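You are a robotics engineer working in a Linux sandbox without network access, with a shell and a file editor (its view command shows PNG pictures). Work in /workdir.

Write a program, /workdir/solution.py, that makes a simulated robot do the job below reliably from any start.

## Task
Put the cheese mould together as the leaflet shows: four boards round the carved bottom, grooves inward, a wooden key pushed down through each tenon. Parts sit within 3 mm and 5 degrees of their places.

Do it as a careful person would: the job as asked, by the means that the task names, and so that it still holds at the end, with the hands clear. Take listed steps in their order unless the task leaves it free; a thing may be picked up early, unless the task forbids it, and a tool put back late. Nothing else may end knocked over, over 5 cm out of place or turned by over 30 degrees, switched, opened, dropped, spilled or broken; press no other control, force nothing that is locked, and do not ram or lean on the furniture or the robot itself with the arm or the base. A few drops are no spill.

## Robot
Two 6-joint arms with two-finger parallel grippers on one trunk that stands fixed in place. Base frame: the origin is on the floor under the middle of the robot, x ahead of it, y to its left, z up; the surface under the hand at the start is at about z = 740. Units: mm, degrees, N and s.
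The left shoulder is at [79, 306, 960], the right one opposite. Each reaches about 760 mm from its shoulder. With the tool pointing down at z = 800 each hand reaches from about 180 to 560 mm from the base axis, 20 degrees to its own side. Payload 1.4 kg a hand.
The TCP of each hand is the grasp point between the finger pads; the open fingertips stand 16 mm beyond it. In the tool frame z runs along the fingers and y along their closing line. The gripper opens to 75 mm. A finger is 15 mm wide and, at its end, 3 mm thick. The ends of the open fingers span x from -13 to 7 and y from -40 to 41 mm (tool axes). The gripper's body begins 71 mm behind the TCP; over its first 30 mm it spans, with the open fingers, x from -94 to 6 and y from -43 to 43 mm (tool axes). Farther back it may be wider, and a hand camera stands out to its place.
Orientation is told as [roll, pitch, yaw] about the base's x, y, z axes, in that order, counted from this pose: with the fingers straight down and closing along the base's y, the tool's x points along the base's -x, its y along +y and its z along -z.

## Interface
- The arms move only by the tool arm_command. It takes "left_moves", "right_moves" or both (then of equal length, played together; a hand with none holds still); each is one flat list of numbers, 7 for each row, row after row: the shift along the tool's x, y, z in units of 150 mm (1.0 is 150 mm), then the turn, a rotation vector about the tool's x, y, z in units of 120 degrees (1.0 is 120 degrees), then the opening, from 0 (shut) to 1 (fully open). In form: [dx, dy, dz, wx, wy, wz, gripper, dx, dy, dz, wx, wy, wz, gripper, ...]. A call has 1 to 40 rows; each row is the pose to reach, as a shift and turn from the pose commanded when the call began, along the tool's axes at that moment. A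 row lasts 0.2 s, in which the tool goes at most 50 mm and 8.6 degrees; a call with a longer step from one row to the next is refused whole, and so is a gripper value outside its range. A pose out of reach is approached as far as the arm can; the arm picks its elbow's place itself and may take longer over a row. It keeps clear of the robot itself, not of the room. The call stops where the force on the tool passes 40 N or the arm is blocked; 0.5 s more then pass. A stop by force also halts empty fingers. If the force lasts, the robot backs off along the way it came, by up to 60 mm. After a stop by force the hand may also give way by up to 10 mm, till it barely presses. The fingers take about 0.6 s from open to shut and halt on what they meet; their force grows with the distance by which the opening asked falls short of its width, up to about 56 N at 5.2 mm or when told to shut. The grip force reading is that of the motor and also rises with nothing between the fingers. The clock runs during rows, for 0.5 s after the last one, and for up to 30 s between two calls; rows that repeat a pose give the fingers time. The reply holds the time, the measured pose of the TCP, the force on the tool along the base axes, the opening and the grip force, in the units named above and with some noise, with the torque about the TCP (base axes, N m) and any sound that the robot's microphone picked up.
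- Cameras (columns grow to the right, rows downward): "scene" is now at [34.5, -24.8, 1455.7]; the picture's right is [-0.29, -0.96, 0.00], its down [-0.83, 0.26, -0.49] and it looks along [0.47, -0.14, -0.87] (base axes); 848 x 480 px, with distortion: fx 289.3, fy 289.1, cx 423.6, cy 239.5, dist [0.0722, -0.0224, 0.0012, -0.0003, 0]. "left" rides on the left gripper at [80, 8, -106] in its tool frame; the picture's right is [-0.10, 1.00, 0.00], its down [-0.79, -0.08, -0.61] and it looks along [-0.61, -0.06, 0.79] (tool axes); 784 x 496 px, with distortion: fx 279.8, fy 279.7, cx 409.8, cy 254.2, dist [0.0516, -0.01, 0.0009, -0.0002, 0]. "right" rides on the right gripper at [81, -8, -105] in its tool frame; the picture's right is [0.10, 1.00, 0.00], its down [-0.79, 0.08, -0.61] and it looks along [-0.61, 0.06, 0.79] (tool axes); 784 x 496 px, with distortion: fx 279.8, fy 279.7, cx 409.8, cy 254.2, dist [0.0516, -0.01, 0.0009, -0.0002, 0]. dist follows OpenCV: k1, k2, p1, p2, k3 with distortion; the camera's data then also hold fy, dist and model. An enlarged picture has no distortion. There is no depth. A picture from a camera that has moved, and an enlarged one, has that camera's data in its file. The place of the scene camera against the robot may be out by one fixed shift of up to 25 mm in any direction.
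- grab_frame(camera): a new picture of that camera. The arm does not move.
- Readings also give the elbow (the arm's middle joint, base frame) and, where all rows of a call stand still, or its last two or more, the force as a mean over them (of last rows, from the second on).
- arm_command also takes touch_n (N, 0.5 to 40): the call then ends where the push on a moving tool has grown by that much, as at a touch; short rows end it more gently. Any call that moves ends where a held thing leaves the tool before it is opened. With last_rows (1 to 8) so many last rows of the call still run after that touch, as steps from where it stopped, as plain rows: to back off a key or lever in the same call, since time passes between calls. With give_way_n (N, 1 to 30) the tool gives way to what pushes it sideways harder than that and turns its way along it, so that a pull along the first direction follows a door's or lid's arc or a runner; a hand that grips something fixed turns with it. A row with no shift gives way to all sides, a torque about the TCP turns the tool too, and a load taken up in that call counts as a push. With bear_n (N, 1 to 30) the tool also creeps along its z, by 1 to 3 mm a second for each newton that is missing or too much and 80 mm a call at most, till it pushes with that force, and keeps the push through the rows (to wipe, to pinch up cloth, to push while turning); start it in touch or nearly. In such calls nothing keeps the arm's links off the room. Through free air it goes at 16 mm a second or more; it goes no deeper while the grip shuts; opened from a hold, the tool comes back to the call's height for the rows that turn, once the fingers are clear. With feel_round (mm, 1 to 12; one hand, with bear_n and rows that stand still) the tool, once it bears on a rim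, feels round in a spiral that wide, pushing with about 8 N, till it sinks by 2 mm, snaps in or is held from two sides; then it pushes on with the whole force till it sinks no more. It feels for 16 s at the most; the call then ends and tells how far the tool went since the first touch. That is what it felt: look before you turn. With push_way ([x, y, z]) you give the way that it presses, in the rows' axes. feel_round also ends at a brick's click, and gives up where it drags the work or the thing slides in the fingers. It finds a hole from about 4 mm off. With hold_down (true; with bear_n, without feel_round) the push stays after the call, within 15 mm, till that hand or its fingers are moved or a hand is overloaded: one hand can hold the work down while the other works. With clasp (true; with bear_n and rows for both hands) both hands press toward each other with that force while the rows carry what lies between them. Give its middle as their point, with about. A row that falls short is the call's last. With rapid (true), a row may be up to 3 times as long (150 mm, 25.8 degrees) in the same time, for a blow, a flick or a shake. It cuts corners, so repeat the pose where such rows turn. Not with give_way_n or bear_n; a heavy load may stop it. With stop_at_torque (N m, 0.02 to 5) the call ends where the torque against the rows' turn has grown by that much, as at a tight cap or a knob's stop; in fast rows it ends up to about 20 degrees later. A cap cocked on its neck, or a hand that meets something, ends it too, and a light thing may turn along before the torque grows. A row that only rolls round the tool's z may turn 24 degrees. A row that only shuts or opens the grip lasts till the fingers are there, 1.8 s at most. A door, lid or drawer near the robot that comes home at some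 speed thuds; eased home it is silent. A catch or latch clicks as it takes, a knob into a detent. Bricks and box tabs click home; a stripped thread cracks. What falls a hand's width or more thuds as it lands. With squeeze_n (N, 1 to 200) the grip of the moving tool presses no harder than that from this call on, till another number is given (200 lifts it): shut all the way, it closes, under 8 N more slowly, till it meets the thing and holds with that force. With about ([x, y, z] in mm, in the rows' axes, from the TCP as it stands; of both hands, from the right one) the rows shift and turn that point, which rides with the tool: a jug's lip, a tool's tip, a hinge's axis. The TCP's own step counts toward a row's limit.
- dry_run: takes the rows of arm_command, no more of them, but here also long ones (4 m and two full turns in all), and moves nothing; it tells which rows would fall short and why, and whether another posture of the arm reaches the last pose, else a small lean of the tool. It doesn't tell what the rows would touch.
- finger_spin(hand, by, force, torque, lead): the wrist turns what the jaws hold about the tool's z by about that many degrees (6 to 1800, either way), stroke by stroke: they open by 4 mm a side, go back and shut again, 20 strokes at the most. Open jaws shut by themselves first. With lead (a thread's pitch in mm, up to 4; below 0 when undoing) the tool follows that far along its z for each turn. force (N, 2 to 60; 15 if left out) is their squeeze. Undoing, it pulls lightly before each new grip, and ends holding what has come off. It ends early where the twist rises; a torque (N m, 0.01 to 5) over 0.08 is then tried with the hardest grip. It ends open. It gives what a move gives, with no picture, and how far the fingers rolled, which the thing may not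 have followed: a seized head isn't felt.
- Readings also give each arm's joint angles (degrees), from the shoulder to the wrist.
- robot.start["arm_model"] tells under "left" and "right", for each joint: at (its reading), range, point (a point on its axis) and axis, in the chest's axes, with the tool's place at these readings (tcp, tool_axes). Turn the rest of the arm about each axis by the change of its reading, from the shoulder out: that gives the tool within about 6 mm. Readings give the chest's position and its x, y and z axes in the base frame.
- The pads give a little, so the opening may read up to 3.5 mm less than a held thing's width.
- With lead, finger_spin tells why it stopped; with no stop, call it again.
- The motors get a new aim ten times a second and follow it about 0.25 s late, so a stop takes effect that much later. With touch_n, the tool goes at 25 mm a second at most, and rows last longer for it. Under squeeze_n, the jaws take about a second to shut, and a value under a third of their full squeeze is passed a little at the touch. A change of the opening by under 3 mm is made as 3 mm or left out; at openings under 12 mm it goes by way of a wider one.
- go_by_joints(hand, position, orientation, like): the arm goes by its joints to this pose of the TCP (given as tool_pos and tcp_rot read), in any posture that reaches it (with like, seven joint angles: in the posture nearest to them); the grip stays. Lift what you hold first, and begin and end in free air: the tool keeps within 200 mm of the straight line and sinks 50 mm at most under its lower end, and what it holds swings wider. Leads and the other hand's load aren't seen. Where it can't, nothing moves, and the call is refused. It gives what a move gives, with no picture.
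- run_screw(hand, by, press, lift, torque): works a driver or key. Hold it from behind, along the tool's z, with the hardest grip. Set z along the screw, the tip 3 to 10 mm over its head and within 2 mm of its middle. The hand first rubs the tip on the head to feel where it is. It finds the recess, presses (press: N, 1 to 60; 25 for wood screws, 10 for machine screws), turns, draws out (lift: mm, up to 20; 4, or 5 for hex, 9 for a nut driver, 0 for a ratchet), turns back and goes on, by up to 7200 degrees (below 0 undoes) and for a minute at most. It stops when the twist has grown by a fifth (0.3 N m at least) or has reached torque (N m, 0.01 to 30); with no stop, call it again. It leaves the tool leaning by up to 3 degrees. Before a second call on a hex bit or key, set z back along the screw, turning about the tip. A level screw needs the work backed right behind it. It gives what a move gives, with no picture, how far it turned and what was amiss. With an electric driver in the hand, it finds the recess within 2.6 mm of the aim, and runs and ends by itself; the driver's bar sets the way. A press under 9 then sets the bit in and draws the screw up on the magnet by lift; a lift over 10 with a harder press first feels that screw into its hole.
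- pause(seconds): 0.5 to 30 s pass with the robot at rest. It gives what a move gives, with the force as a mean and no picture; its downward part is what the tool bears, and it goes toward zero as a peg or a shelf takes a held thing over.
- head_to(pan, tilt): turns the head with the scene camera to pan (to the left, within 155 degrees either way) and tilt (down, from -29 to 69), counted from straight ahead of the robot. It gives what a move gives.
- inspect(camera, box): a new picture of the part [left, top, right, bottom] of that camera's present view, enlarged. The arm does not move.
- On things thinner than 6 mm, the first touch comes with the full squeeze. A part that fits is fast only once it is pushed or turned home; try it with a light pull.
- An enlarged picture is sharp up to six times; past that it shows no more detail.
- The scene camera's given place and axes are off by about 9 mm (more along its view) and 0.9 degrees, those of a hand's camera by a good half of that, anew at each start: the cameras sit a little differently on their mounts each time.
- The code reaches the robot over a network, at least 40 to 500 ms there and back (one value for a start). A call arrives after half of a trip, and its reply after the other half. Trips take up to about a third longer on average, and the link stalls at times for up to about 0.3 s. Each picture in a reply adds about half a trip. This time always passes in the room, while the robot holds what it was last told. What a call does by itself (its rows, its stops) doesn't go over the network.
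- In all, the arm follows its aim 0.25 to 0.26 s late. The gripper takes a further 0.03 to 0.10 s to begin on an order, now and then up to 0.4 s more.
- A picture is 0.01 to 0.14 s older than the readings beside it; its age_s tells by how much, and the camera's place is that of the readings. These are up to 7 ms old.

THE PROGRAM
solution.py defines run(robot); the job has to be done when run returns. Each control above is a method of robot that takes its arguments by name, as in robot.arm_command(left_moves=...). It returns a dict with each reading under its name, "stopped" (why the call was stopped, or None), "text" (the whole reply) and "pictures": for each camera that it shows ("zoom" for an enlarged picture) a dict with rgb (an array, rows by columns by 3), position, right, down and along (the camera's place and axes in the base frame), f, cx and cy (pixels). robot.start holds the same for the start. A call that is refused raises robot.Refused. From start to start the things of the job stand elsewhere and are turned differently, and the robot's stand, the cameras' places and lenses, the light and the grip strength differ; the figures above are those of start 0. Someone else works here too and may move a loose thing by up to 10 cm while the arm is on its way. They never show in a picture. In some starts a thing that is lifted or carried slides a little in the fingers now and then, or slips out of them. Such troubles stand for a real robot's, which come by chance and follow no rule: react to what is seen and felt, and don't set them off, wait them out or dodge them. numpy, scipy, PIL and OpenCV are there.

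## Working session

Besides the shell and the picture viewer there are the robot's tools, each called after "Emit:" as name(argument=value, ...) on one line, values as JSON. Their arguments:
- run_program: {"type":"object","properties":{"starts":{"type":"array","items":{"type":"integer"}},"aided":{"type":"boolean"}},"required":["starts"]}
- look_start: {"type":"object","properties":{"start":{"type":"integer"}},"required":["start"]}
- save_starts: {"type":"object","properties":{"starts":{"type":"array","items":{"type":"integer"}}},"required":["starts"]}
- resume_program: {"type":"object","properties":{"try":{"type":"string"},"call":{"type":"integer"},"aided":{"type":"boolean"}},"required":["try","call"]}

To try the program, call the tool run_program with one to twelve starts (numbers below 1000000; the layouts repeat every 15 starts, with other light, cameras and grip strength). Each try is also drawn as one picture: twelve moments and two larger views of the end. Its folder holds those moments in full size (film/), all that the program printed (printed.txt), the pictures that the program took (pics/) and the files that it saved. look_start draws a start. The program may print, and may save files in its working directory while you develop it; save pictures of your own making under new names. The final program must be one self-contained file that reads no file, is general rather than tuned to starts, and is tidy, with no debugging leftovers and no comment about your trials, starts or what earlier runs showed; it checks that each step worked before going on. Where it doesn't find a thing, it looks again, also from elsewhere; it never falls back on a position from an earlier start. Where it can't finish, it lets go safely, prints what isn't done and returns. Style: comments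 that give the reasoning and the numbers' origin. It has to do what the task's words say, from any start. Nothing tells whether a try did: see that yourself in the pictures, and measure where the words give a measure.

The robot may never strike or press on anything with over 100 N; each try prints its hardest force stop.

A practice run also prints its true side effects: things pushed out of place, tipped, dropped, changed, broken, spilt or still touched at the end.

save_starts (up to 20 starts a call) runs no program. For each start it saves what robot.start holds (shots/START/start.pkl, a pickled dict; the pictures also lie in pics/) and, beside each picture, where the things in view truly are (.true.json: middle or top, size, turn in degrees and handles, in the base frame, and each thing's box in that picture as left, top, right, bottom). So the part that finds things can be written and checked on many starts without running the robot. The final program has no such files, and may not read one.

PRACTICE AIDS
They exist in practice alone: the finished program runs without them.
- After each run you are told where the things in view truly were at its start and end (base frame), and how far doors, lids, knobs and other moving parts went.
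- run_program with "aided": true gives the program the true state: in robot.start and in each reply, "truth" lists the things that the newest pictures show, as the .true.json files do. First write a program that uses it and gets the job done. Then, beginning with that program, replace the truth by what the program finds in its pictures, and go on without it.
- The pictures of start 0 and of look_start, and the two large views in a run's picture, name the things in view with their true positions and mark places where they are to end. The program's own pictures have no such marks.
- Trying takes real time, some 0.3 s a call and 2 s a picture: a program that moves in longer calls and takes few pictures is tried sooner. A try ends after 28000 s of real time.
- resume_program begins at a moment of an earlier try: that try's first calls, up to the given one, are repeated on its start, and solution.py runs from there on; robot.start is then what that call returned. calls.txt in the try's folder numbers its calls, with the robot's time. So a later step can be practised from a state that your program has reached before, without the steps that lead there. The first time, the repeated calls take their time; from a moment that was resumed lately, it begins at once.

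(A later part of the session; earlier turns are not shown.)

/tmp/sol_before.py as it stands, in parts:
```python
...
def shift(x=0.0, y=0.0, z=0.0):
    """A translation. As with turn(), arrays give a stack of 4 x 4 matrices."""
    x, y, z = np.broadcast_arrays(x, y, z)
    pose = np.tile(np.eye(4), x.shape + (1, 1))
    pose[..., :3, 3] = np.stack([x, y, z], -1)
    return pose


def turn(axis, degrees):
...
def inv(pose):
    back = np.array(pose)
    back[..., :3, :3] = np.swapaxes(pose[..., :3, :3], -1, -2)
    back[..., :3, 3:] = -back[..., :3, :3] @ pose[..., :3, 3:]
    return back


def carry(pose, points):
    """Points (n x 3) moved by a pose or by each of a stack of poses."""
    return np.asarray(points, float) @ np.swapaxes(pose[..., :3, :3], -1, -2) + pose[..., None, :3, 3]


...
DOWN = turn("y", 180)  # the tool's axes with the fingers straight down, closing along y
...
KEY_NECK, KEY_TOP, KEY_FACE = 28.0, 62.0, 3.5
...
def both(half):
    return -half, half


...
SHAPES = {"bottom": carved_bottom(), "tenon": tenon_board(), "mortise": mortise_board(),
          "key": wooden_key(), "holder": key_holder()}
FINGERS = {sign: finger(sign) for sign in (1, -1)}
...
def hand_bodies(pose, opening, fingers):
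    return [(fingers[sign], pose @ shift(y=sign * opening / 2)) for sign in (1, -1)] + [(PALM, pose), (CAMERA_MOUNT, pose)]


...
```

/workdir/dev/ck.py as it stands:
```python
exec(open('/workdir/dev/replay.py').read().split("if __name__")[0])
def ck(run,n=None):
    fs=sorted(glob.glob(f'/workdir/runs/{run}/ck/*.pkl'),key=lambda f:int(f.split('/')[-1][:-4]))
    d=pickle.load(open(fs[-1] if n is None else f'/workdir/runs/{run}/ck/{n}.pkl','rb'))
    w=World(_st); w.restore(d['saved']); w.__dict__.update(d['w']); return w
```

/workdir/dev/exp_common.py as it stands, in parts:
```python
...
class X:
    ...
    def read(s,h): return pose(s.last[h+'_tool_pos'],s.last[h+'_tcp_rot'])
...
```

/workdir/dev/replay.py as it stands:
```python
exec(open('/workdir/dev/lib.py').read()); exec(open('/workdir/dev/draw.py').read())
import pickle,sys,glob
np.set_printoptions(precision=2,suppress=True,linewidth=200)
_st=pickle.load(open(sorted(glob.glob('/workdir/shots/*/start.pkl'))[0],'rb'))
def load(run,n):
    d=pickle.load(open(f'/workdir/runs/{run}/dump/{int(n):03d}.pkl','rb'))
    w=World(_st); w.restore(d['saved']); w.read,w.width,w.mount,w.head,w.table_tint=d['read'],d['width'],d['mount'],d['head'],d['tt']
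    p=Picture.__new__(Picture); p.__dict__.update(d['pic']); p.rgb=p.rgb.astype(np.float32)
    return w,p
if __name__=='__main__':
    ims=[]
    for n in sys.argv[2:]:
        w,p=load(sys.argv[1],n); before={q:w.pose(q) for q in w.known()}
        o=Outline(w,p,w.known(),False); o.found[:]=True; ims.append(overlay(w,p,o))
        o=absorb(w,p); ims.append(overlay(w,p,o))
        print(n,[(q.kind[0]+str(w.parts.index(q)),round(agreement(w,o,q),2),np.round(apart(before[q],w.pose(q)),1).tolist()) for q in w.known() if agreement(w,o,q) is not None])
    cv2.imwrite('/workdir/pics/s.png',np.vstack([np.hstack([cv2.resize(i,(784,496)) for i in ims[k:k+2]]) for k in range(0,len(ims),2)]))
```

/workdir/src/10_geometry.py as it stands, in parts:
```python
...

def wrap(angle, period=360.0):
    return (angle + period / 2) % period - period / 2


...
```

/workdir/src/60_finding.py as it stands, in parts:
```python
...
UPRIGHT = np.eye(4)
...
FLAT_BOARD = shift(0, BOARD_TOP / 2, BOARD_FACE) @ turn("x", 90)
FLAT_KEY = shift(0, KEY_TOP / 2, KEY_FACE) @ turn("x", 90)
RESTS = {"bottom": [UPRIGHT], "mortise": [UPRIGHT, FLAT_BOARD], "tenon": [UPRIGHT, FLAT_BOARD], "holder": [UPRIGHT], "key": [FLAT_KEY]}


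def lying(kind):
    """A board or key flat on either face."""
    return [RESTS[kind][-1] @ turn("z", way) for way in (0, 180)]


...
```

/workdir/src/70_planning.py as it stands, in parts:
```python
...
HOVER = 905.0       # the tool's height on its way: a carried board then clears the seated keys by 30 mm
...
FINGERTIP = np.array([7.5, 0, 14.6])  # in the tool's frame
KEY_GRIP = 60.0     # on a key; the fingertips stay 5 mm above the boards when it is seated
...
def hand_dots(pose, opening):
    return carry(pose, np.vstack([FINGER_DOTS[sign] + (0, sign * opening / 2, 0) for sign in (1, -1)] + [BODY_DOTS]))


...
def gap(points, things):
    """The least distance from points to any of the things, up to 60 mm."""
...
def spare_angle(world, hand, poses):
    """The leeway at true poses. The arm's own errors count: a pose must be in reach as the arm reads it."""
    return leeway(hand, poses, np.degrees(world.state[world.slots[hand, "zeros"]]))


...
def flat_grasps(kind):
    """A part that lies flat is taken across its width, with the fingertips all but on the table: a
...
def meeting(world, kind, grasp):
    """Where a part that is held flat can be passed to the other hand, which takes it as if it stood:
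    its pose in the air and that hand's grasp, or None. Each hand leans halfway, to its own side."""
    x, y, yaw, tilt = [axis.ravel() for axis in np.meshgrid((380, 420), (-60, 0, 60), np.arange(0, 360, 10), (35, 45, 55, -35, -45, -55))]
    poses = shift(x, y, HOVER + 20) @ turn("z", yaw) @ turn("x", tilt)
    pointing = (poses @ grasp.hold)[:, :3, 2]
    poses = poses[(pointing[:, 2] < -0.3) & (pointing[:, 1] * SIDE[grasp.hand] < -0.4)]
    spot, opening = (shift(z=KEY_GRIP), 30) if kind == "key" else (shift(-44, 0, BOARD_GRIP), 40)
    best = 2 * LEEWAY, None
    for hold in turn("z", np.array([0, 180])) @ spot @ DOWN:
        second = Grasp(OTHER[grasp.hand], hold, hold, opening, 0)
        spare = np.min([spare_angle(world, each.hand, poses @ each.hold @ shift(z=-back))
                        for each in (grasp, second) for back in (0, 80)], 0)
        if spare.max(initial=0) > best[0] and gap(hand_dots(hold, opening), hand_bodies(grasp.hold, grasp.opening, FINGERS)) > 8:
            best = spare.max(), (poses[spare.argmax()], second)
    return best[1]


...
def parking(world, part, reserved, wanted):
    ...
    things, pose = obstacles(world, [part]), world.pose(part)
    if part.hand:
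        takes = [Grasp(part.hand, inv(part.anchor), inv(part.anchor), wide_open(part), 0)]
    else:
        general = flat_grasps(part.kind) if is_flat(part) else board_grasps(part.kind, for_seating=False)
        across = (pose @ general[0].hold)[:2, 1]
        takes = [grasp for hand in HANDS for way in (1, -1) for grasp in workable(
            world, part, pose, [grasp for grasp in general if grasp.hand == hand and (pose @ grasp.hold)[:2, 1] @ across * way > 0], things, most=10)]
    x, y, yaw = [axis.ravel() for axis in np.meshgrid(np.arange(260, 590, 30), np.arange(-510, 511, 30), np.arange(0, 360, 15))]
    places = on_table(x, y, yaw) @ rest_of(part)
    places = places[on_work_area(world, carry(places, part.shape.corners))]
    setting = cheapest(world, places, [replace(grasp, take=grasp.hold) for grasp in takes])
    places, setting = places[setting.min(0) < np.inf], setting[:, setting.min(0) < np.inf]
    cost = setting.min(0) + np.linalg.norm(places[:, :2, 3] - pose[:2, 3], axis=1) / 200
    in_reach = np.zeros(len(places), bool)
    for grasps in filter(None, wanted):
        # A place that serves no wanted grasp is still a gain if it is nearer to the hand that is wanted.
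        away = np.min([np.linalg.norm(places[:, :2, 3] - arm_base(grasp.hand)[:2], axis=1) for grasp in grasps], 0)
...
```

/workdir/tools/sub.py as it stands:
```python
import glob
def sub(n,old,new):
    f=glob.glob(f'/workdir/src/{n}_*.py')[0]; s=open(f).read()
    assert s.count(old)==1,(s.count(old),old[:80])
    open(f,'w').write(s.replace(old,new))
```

View /workdir/pics/s.png

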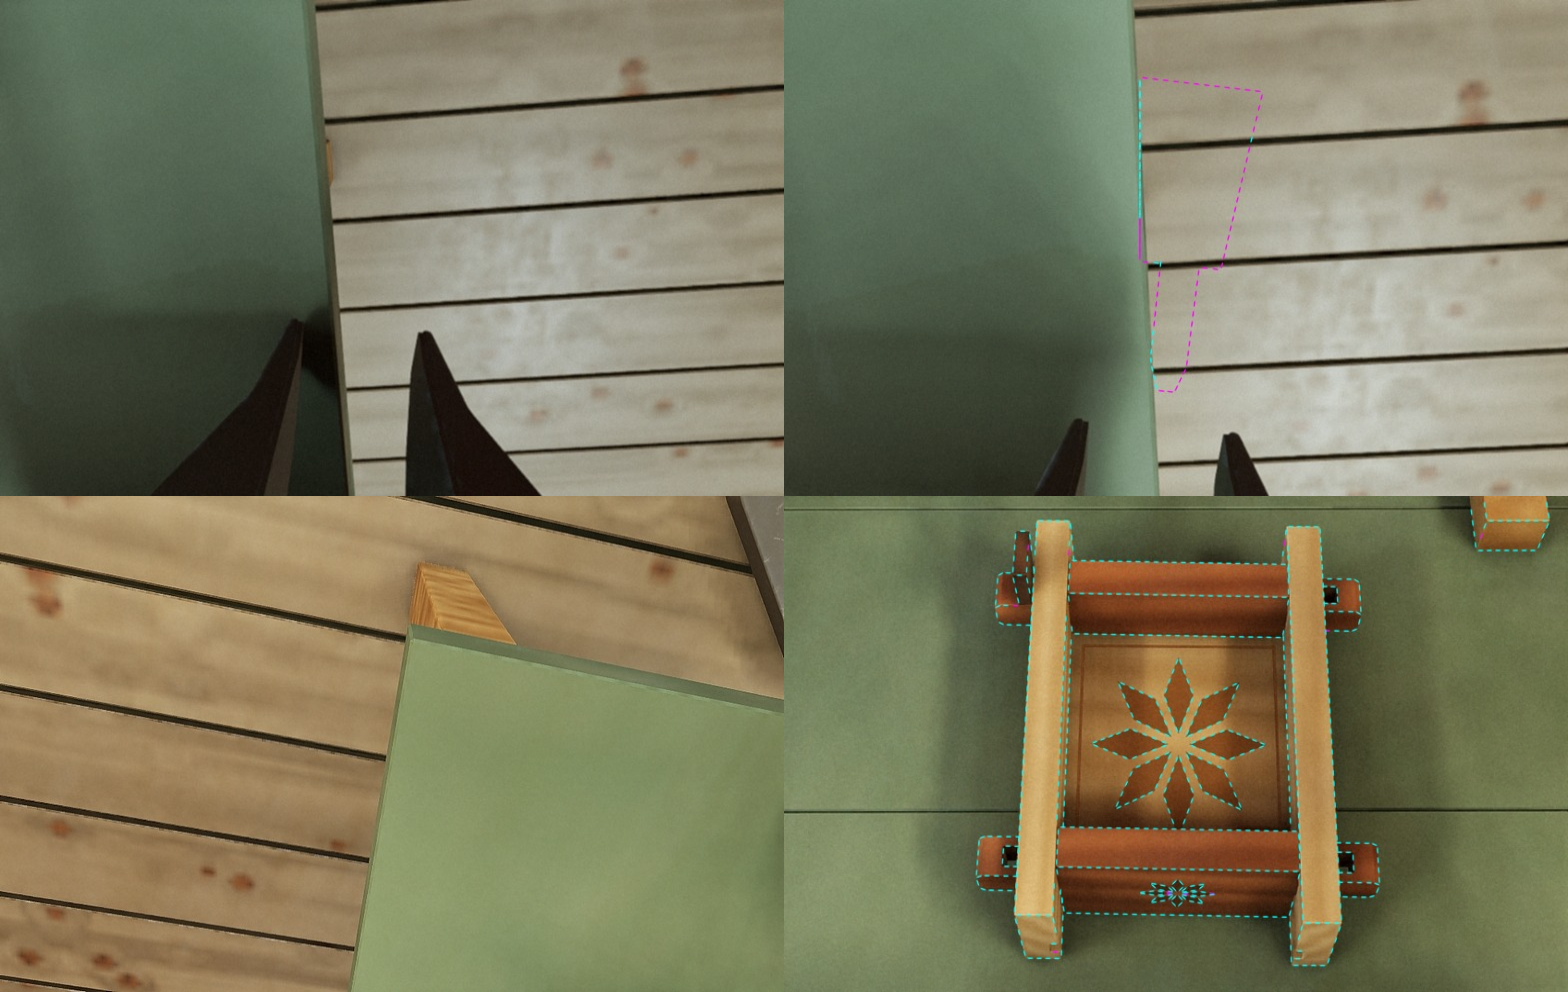

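```bash
cd /workdir; ls runs/032_start114/film | head -20; python3 - <<'E'
import cv2,numpy as np,glob
def g(r,n): 
    im=cv2.imread(f'/workdir/runs/032_start{r}/ov/{n:03d}.jpg'); return cv2.resize(im,(784,496))
f=sorted(glob.glob('/workdir/runs/032_start117/pics/*231*'))+sorted(glob.glob('/workdir/runs/032_start117/pics/*'))[:3]; print(f)
cv2.imwrite('/workdir/pics/s.png',np.vstack([np.hstack([g(114,223),g(114,229)]),np.hstack([g(117,226),g(117,232)])]))
E
grep -n -A14 "^DROP key" logs/032_start11[256].txt | grep -E "DROP|STAND" | cut -c1-120; grep -E "^(DROP|STAND_UP|TROUBLE|DRAG)" logs/032_start11[2356].txt | cut -c1-130 | uniq | head -70
```

```text
00_0s.png
01_35s.png
02_79s.png
03_120s.png
04_171s.png
05_240s.png
06_303s.png
07_418s.png
08_581s.png
09_714s.png
10_840s.png
11_948s.png
['/workdir/runs/032_start117/pics/000_left.json', '/workdir/runs/032_start117/pics/000_left.png', '/workdir/runs/032_start117/pics/000_right.json']
logs/032_start112.txt:587:DROP key lift [460.7 -286.2 788.5]
logs/032_start112.txt:628:DROP key rise [509.7 -285.7 844.6]
logs/032_start112.txt:747:DROP key rise [508.6 -284.0 844.5]
logs/032_start115.txt:493:DROP key rise [493.4 300.2 844.5]
logs/032_start115.txt:529:DROP key lift [494.7 299.4 780.2]
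logs/032_start115.txt:566:DROP key lift [494.4 297.0 785.2]
logs/032_start116.txt:647:DROP key rise [503.9 -150.4 851.7]
logs/032_start116.txt:689:DROP key rise [505.9 -151.7 852.2]
logs/032_start116.txt:729:DROP key rise [504.3 -150.3 855.8]
logs/032_start112.txt:DROP mortise rise [298.9 178.1 861.0]
logs/032_start112.txt:TROUBLE dropped in park
logs/032_start112.txt:DRAG bottom0@[333.9 35.7 740.0]
logs/032_start112.txt:DROP key lift [460.7 -286.2 788.5]
logs/032_start112.txt:DROP key rise [509.7 -285.7 844.6]
logs/032_start112.txt:STAND_UP key10@[345.6 -335.0 743.5]
logs/032_start112.txt:DROP key rise [508.6 -284.0 844.5]
logs/032_start113.txt:DRAG bottom0@[552.7 62.2 740.0]
logs/032_start113.txt:TROUBLE a bottom is not where it was in drag
logs/032_start113.txt:DRAG bottom0@[497.4 83.2 740.0]
logs/032_start113.txt:DRAG bottom0@[373.0 7.4 740.0]
logs/032_start113.txt:DROP tenon rise [617.5 273.5 858.2]
logs/032_start113.txt:TROUBLE not found: tenon in survey
logs/032_start113.txt:STAND_UP tenon1@[691.7 224.3 749.0]
logs/032_start113.txt:DRAG tenon1@[691.7 224.3 749.0]
logs/032_start113.txt:TROUBLE no way to slide a tenon in drag
logs/032_start113.txt:STAND_UP tenon1@[690.7 223.0 749.0]
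logs/032_start113.txt:DRAG tenon1@[690.7 223.0 749.0]
logs/032_start113.txt:TROUBLE no way to slide a tenon in drag
logs/032_start113.txt:STAND_UP tenon1@[690.6 223.0 749.0]
logs/032_start113.txt:DRAG tenon1@[690.6 223.0 749.0]
logs/032_start113.txt:TROUBLE no way to slide a tenon in drag
logs/032_start113.txt:STAND_UP tenon1@[690.6 223.0 749.0]
logs/032_start113.txt:DRAG tenon1@[690.6 223.0 749.0]
logs/032_start113.txt:TROUBLE no way to slide a tenon in drag
logs/032_start113.txt:STAND_UP tenon1@[690.6 223.0 749.0]
logs/032_start113.txt:DRAG tenon1@[690.6 223.0 749.0]
logs/032_start113.txt:TROUBLE no way to slide a tenon in drag
logs/032_start113.txt:STAND_UP tenon1@[690.7 223.1 749.0]
logs/032_start113.txt:DRAG tenon1@[690.7 223.1 749.0]
logs/032_start113.txt:TROUBLE no way to slide a tenon in drag
logs/032_start113.txt:STAND_UP tenon1@[690.7 223.0 749.0]
logs/032_start113.txt:DRAG tenon1@[690.7 223.0 749.0]
logs/032_start113.txt:TROUBLE no way to slide a tenon in drag
logs/032_start113.txt:STAND_UP tenon1@[690.7 223.1 749.0]
logs/032_start113.txt:DRAG tenon1@[690.7 223.1 749.0]
logs/032_start113.txt:TROUBLE no way to slide a tenon in drag
logs/032_start113.txt:STAND_UP tenon1@[690.7 223.1 749.0]
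logs/032_start113.txt:DRAG tenon1@[690.7 223.1 749.0]
logs/032_start113.txt:TROUBLE no way to slide a tenon in drag
logs/032_start113.txt:STAND_UP tenon1@[690.7 223.1 749.0]
logs/032_start113.txt:DRAG tenon1@[690.7 223.1 749.0]
logs/032_start113.txt:TROUBLE no way to slide a tenon in drag
logs/032_start113.txt:STAND_UP tenon1@[690.7 223.1 749.0]
logs/032_start113.txt:DRAG tenon1@[690.7 223.1 749.0]
logs/032_start113.txt:TROUBLE no way to slide a tenon in drag
logs/032_start115.txt:DRAG bottom0@[396.7 55.7 740.0]
logs/032_start115.txt:DRAG bottom0@[357.4 31.4 740.0]
logs/032_start115.txt:DROP mortise rise [475.7 -211.6 859.1]
logs/032_start115.txt:TROUBLE dropped in park
logs/032_start115.txt:DROP key rise [493.4 300.2 844.5]
logs/032_start115.txt:DROP key lift [494.7 299.4 780.2]
logs/032_start115.txt:DROP key lift [494.4 297.0 785.2]
logs/032_start116.txt:DROP tenon rise [395.4 14.1 862.5]
logs/032_start116.txt:TROUBLE dropped in park
logs/032_start116.txt:DRAG bottom0@[360.7 151.2 740.0]
logs/032_start116.txt:DROP key rise [503.9 -150.4 851.7]
logs/032_start116.txt:DROP key rise [505.9 -151.7 852.2]
logs/032_start116.txt:DROP key rise [504.3 -150.3 855.8]
```

View /workdir/pics/s.png

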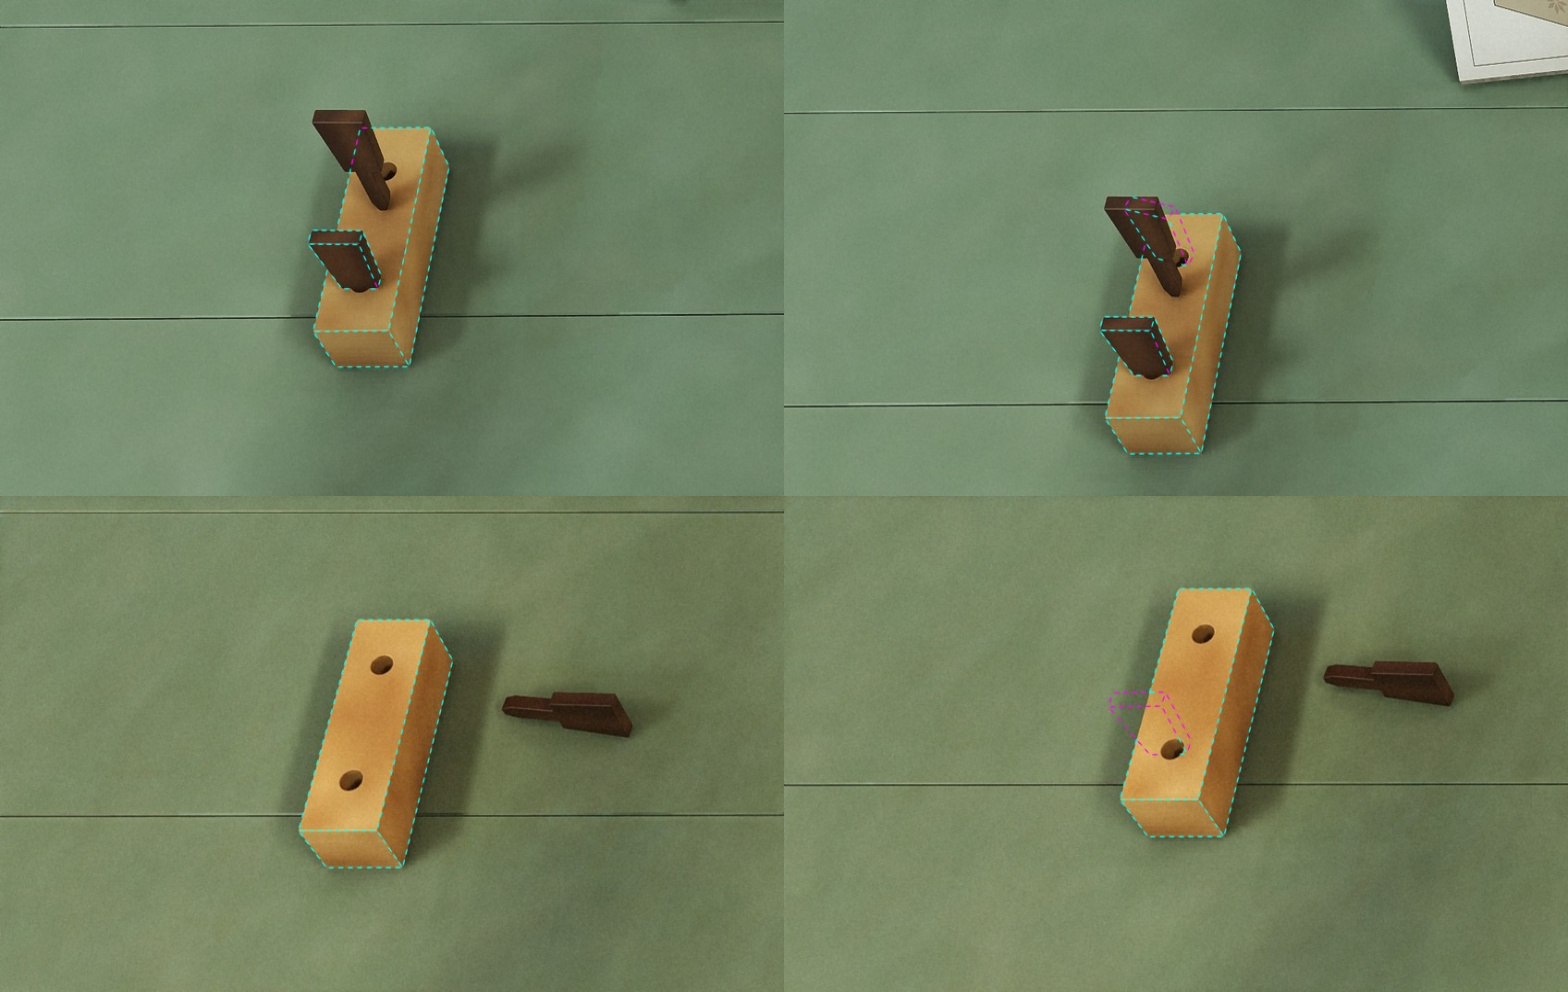

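```bash
cd /workdir; cat > /tmp/e1.py <<'E'
exec(open('/workdir/tools/sub.py').read())
sub(60,'''RESTS = {"bottom": [UPRIGHT], "mortise": [UPRIGHT, FLAT_BOARD], "tenon": [UPRIGHT, FLAT_BOARD], "holder": [UPRIGHT], "key": [FLAT_KEY]}


def lying(kind):
    """A board or key flat on either face."""
    return [RESTS[kind][-1] @ turn("z", way) for way in (0, 180)]
''','''EDGE_KEY = shift(0, KEY_TOP / 2, 6) @ turn("x", 84.5) @ turn("z", 90)  # on the sloping side of its head
RESTS = {"bottom": [UPRIGHT], "mortise": [UPRIGHT, FLAT_BOARD], "tenon": [UPRIGHT, FLAT_BOARD],
         "holder": [UPRIGHT], "key": [FLAT_KEY, EDGE_KEY]}


def lying(kind):
    """A fallen board or key, with either side up."""
    return [rest @ turn("z", way) for rest in RESTS[kind] if rest is not UPRIGHT for way in (0, 180)]
''')
E
python3 /tmp/e1.py; cat > /tmp/dbg.py <<'E'
exec(open('/workdir/dev/ck.py').read())
w=ck('032_start117',490)
print(carry(EDGE_KEY,SHAPES['key'].corners)[:,2].min())
for sy in (16,20,24):
 for way in both(90):
  for pitch in (-36,-24,-12,0,12,24):
    hold=inv(EDGE_KEY)@shift(y=sy)@turn('z',way)@shift(-7,0,.5)@turn('y',-pitch)@DOWN@shift(*-FINGERTIP)
    low=(hand_dots(EDGE_KEY@hold,24))[:,2].min()
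    print(sy,way,pitch,round(low,1),[[round(gap(hand_dots(turn('z',w2)@shift(z=KEY_GRIP)@turn('y',-p2)@DOWN,30),hand_bodies(hold,24,FINGERS))) for p2 in (0,10,20)] for w2 in (0,180)])
E
python3 /tmp/dbg.py
```

```text
-0.0023177241522533976
16 -90 -36 -4.3 [[0, 0, 0], [0, 0, 0]]
16 -90 -24 -1.8 [[0, 0, 0], [0, 0, 0]]
16 -90 -12 0.4 [[0, 0, 0], [0, 0, 0]]
16 -90 0 0.3 [[0, 0, 0], [2, 0, 0]]
16 -90 12 0.2 [[0, 2, 2], [5, 4, 3]]
16 -90 24 0.1 [[9, 8, 7], [6, 4, 4]]
16 90 -36 -4.3 [[23, 22, 22], [27, 25, 24]]
16 90 -24 -1.8 [[23, 22, 22], [27, 25, 24]]
16 90 -12 0.4 [[17, 22, 22], [25, 23, 5]]
16 90 0 0.3 [[0, 7, 21], [21, 0, 0]]
16 90 12 0.2 [[0, 0, 0], [0, 0, 0]]
16 90 24 0.1 [[0, 0, 0], [0, 0, 0]]
20 -90 -36 -4.3 [[0, 0, 0], [0, 0, 0]]
20 -90 -24 -1.8 [[0, 0, 0], [0, 0, 0]]
20 -90 -12 0.4 [[0, 0, 0], [0, 0, 0]]
20 -90 0 0.3 [[0, 0, 0], [6, 1, 0]]
20 -90 12 0.2 [[0, 5, 6], [9, 8, 7]]
20 -90 24 0.1 [[13, 12, 10], [10, 8, 8]]
20 90 -36 -4.3 [[27, 26, 26], [30, 29, 27]]
20 90 -24 -1.8 [[27, 26, 26], [30, 29, 27]]
20 90 -12 0.4 [[21, 26, 26], [29, 27, 9]]
20 90 0 0.3 [[0, 11, 25], [25, 4, 0]]
20 90 12 0.2 [[0, 0, 4], [0, 0, 0]]
20 90 24 0.1 [[0, 0, 0], [0, 0, 0]]
24 -90 -36 -4.3 [[0, 0, 0], [0, 0, 0]]
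24 -90 -24 -1.8 [[0, 0, 0], [0, 0, 0]]
24 -90 -12 0.4 [[0, 0, 0], [0, 0, 0]]
24 -90 0 0.3 [[0, 0, 0], [6, 3, 0]]
24 -90 12 0.2 [[2, 7, 10], [13, 11, 10]]
24 -90 24 0.1 [[16, 16, 14], [14, 12, 12]]
24 90 -36 -4.3 [[31, 30, 30], [34, 32, 31]]
24 90 -24 -1.8 [[31, 30, 30], [34, 32, 31]]
24 90 -12 0.4 [[24, 30, 30], [33, 31, 13]]
24 90 0 0.3 [[0, 15, 29], [29, 8, 0]]
24 90 12 0.2 [[0, 0, 8], [0, 0, 0]]
24 90 24 0.1 [[0, 0, 0], [0, 0, 0]]
```

```bash
cd /workdir; cat > /tmp/e1.py <<'E'
exec(open('/workdir/tools/sub.py').read())
sub(70,'''    x, y, yaw, tilt = [axis.ravel() for axis in np.meshgrid((380, 420), (-60, 0, 60), np.arange(0, 360, 10), (35, 45, 55, -35, -45, -55))]
    poses = shift(x, y, HOVER + 20) @ turn("z", yaw) @ turn("x", tilt)
''','''    x, y, yaw, tilt = mesh((380, 420), (-60, 0, 60), np.arange(0, 360, 10), (35, 45, 55, -35, -45, -55))
    closing = "xyz"[abs(grasp.hold[:3, 1]).argmax()]
    poses = shift(x, y, HOVER + 20) @ turn("z", yaw) @ turn("y" if closing == "y" else "x", tilt)
''')
sub(70,'''    x, y, yaw = [axis.ravel() for axis in np.meshgrid(np.arange(260, 590, 30), np.arange(-510, 511, 30), np.arange(0, 360, 15))]
''','''    x, y, yaw = mesh(np.arange(260, 590, 30), np.arange(-510, 511, 30), np.arange(0, 360, 15))
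''')
sub(10,'''def wrap(angle''','''def mesh(*axes):
    """All combinations of values, as one flat array for each axis."""
    return [axis.ravel() for axis in np.meshgrid(*axes)]


def wrap(angle''')
E
python3 /tmp/e1.py; cat > /tmp/dbg.py <<'E'
exec(open('/workdir/dev/ck.py').read())
w=ck('032_start117',490)
for g in flat_grasps('key'):
    m=meeting(w,'key',g)
    if m: 
        p,s=m; print(g.hand,g.cost,g.hold[:3,2].round(2),g.hold[:3,0].round(2),'|',p[:3,3],(p@g.hold)[:3,2].round(2),(p@s.hold)[:3,2].round(2),spare_angle(w,g.hand,p@g.hold).round(),spare_angle(w,s.hand,p@s.hold).round())
E
python3 /tmp/dbg.py
```

```text
left 2.0 [ 0.   -0.91  0.41] [-0.   -0.41 -0.91] | [380. -60. 925.] [-0.15 -0.84 -0.52] [ 0.14  0.81 -0.57] 35.0 37.0
left 3.0 [ 0.   -0.81  0.59] [-0.   -0.59 -0.81] | [380.  60. 925.] [ 0.16 -0.93 -0.33] [-0.14  0.81 -0.57] 30.0 35.0
left 0.0 [ 0. -1. -0.] [-0. -0.  1.] | [380.  60. 925.] [-0.14 -0.81 -0.57] [ 0.1   0.56 -0.82] 22.0 43.0
left 1.0 [ 0.   -0.98 -0.21] [-0.   -0.21  0.98] | [380.  60. 925.] [-0.12 -0.67 -0.73] [ 0.1   0.56 -0.82] 19.0 43.0
left 1.0 [-0.   -0.98  0.21] [-0.    0.21  0.98] | [380.  60. 925.] [-0.15 -0.83 -0.54] [ 0.12  0.7  -0.71] 21.0 55.0
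left 2.0 [-0.    0.91  0.41] [ 0.    0.41 -0.91] | [380. -60. 925.] [-0.15 -0.84 -0.52] [ 0.14  0.81 -0.57] 35.0 37.0
left 3.0 [-0.    0.81  0.59] [-0.    0.59 -0.81] | [380.  60. 925.] [ 0.16 -0.93 -0.33] [-0.14  0.81 -0.57] 30.0 35.0
left 0.0 [-0.  1. -0.] [0. 0. 1.] | [380.  60. 925.] [-0.14 -0.81 -0.57] [ 0.1   0.56 -0.82] 22.0 43.0
left 1.0 [-0.    0.98 -0.21] [0.   0.21 0.98] | [380.  60. 925.] [-0.12 -0.67 -0.73] [ 0.1   0.56 -0.82] 19.0 43.0
left 1.0 [-0.    0.98  0.21] [ 0.   -0.21  0.98] | [380.  60. 925.] [-0.15 -0.83 -0.54] [ 0.12  0.7  -0.71] 21.0 55.0
left 2.0 [-0.95 -0.    0.32] [-0.32  0.   -0.95] | [380.  60. 925.] [ 0.   -0.8  -0.59] [ 0.    0.82 -0.57] 38.0 43.0
left 3.0 [-0.86 -0.    0.51] [-0.51  0.   -0.86] | [380.  60. 925.] [ 0.16 -0.9  -0.41] [-0.14  0.81 -0.57] 34.0 37.0
left 1.0 [-0.99 -0.    0.11] [0.11 0.   0.99] | [380.  60. 925.] [-0.15 -0.87 -0.48] [ 0.1   0.56 -0.82] 21.0 41.0
left 2.0 [0.95 0.   0.32] [ 0.32  0.   -0.95] | [380.  60. 925.] [ 0.   -0.8  -0.59] [ 0.    0.82 -0.57] 38.0 43.0
left 3.0 [0.86 0.   0.51] [ 0.51  0.   -0.86] | [380.  60. 925.] [ 0.16 -0.9  -0.41] [-0.14  0.81 -0.57] 34.0 37.0
left 1.0 [0.99 0.   0.11] [-0.11 -0.    0.99] | [380.  60. 925.] [-0.15 -0.87 -0.48] [ 0.1   0.56 -0.82] 21.0 41.0
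right 2.0 [ 0.   -0.91  0.41] [-0.   -0.41 -0.91] | [380.  60. 925.] [-0.15  0.84 -0.52] [ 0.14 -0.81 -0.57] 37.0 35.0
right 3.0 [ 0.   -0.81  0.59] [-0.   -0.59 -0.81] | [380. -60. 925.] [ 0.16  0.93 -0.33] [-0.14 -0.81 -0.57] 31.0 34.0
right 0.0 [ 0. -1. -0.] [-0. -0.  1.] | [380. -60. 925.] [-0.14  0.81 -0.57] [ 0.1  -0.56 -0.82] 25.0 44.0
right 1.0 [ 0.   -0.98 -0.21] [-0.   -0.21  0.98] | [380. -60. 925.] [-0.12  0.67 -0.73] [ 0.1  -0.56 -0.82] 22.0 44.0
right 1.0 [-0.   -0.98  0.21] [-0.    0.21  0.98] | [380. -60. 925.] [-0.13  0.72 -0.68] [ 0.14 -0.81 -0.57] 22.0 45.0
right 2.0 [-0.    0.91  0.41] [ 0.    0.41 -0.91] | [380.  60. 925.] [-0.15  0.84 -0.52] [ 0.14 -0.81 -0.57] 37.0 35.0
right 3.0 [-0.    0.81  0.59] [-0.    0.59 -0.81] | [380. -60. 925.] [ 0.16  0.93 -0.33] [-0.14 -0.81 -0.57] 31.0 34.0
right 0.0 [-0.  1. -0.] [0. 0. 1.] | [380. -60. 925.] [-0.14  0.81 -0.57] [ 0.1  -0.56 -0.82] 25.0 44.0
right 1.0 [-0.    0.98 -0.21] [0.   0.21 0.98] | [380. -60. 925.] [-0.12  0.67 -0.73] [ 0.1  -0.56 -0.82] 22.0 44.0
right 1.0 [-0.    0.98  0.21] [ 0.   -0.21  0.98] | [380. -60. 925.] [-0.13  0.72 -0.68] [ 0.14 -0.81 -0.57] 22.0 45.0
right 2.0 [-0.95 -0.    0.32] [-0.32  0.   -0.95] | [380. -60. 925.] [ 0.    0.8  -0.59] [-0.   -0.82 -0.57] 40.0 42.0
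right 3.0 [-0.86 -0.    0.51] [-0.51  0.   -0.86] | [380. -60. 925.] [ 0.16  0.9  -0.41] [-0.14 -0.81 -0.57] 36.0 36.0
right 1.0 [-0.99 -0.    0.11] [0.11 0.   0.99] | [380. -60. 925.] [-0.14  0.77 -0.62] [ 0.12 -0.7  -0.71] 23.0 58.0
right 2.0 [0.95 0.   0.32] [ 0.32  0.   -0.95] | [380. -60. 925.] [-0.    0.8  -0.59] [-0.   -0.82 -0.57] 40.0 42.0
right 3.0 [0.86 0.   0.51] [ 0.51  0.   -0.86] | [380. -60. 925.] [ 0.16  0.9  -0.41] [-0.14 -0.81 -0.57] 36.0 36.0
right 1.0 [0.99 0.   0.11] [-0.11 -0.    0.99] | [380. -60. 925.] [-0.14  0.77 -0.62] [ 0.12 -0.7  -0.71] 23.0 58.0
```

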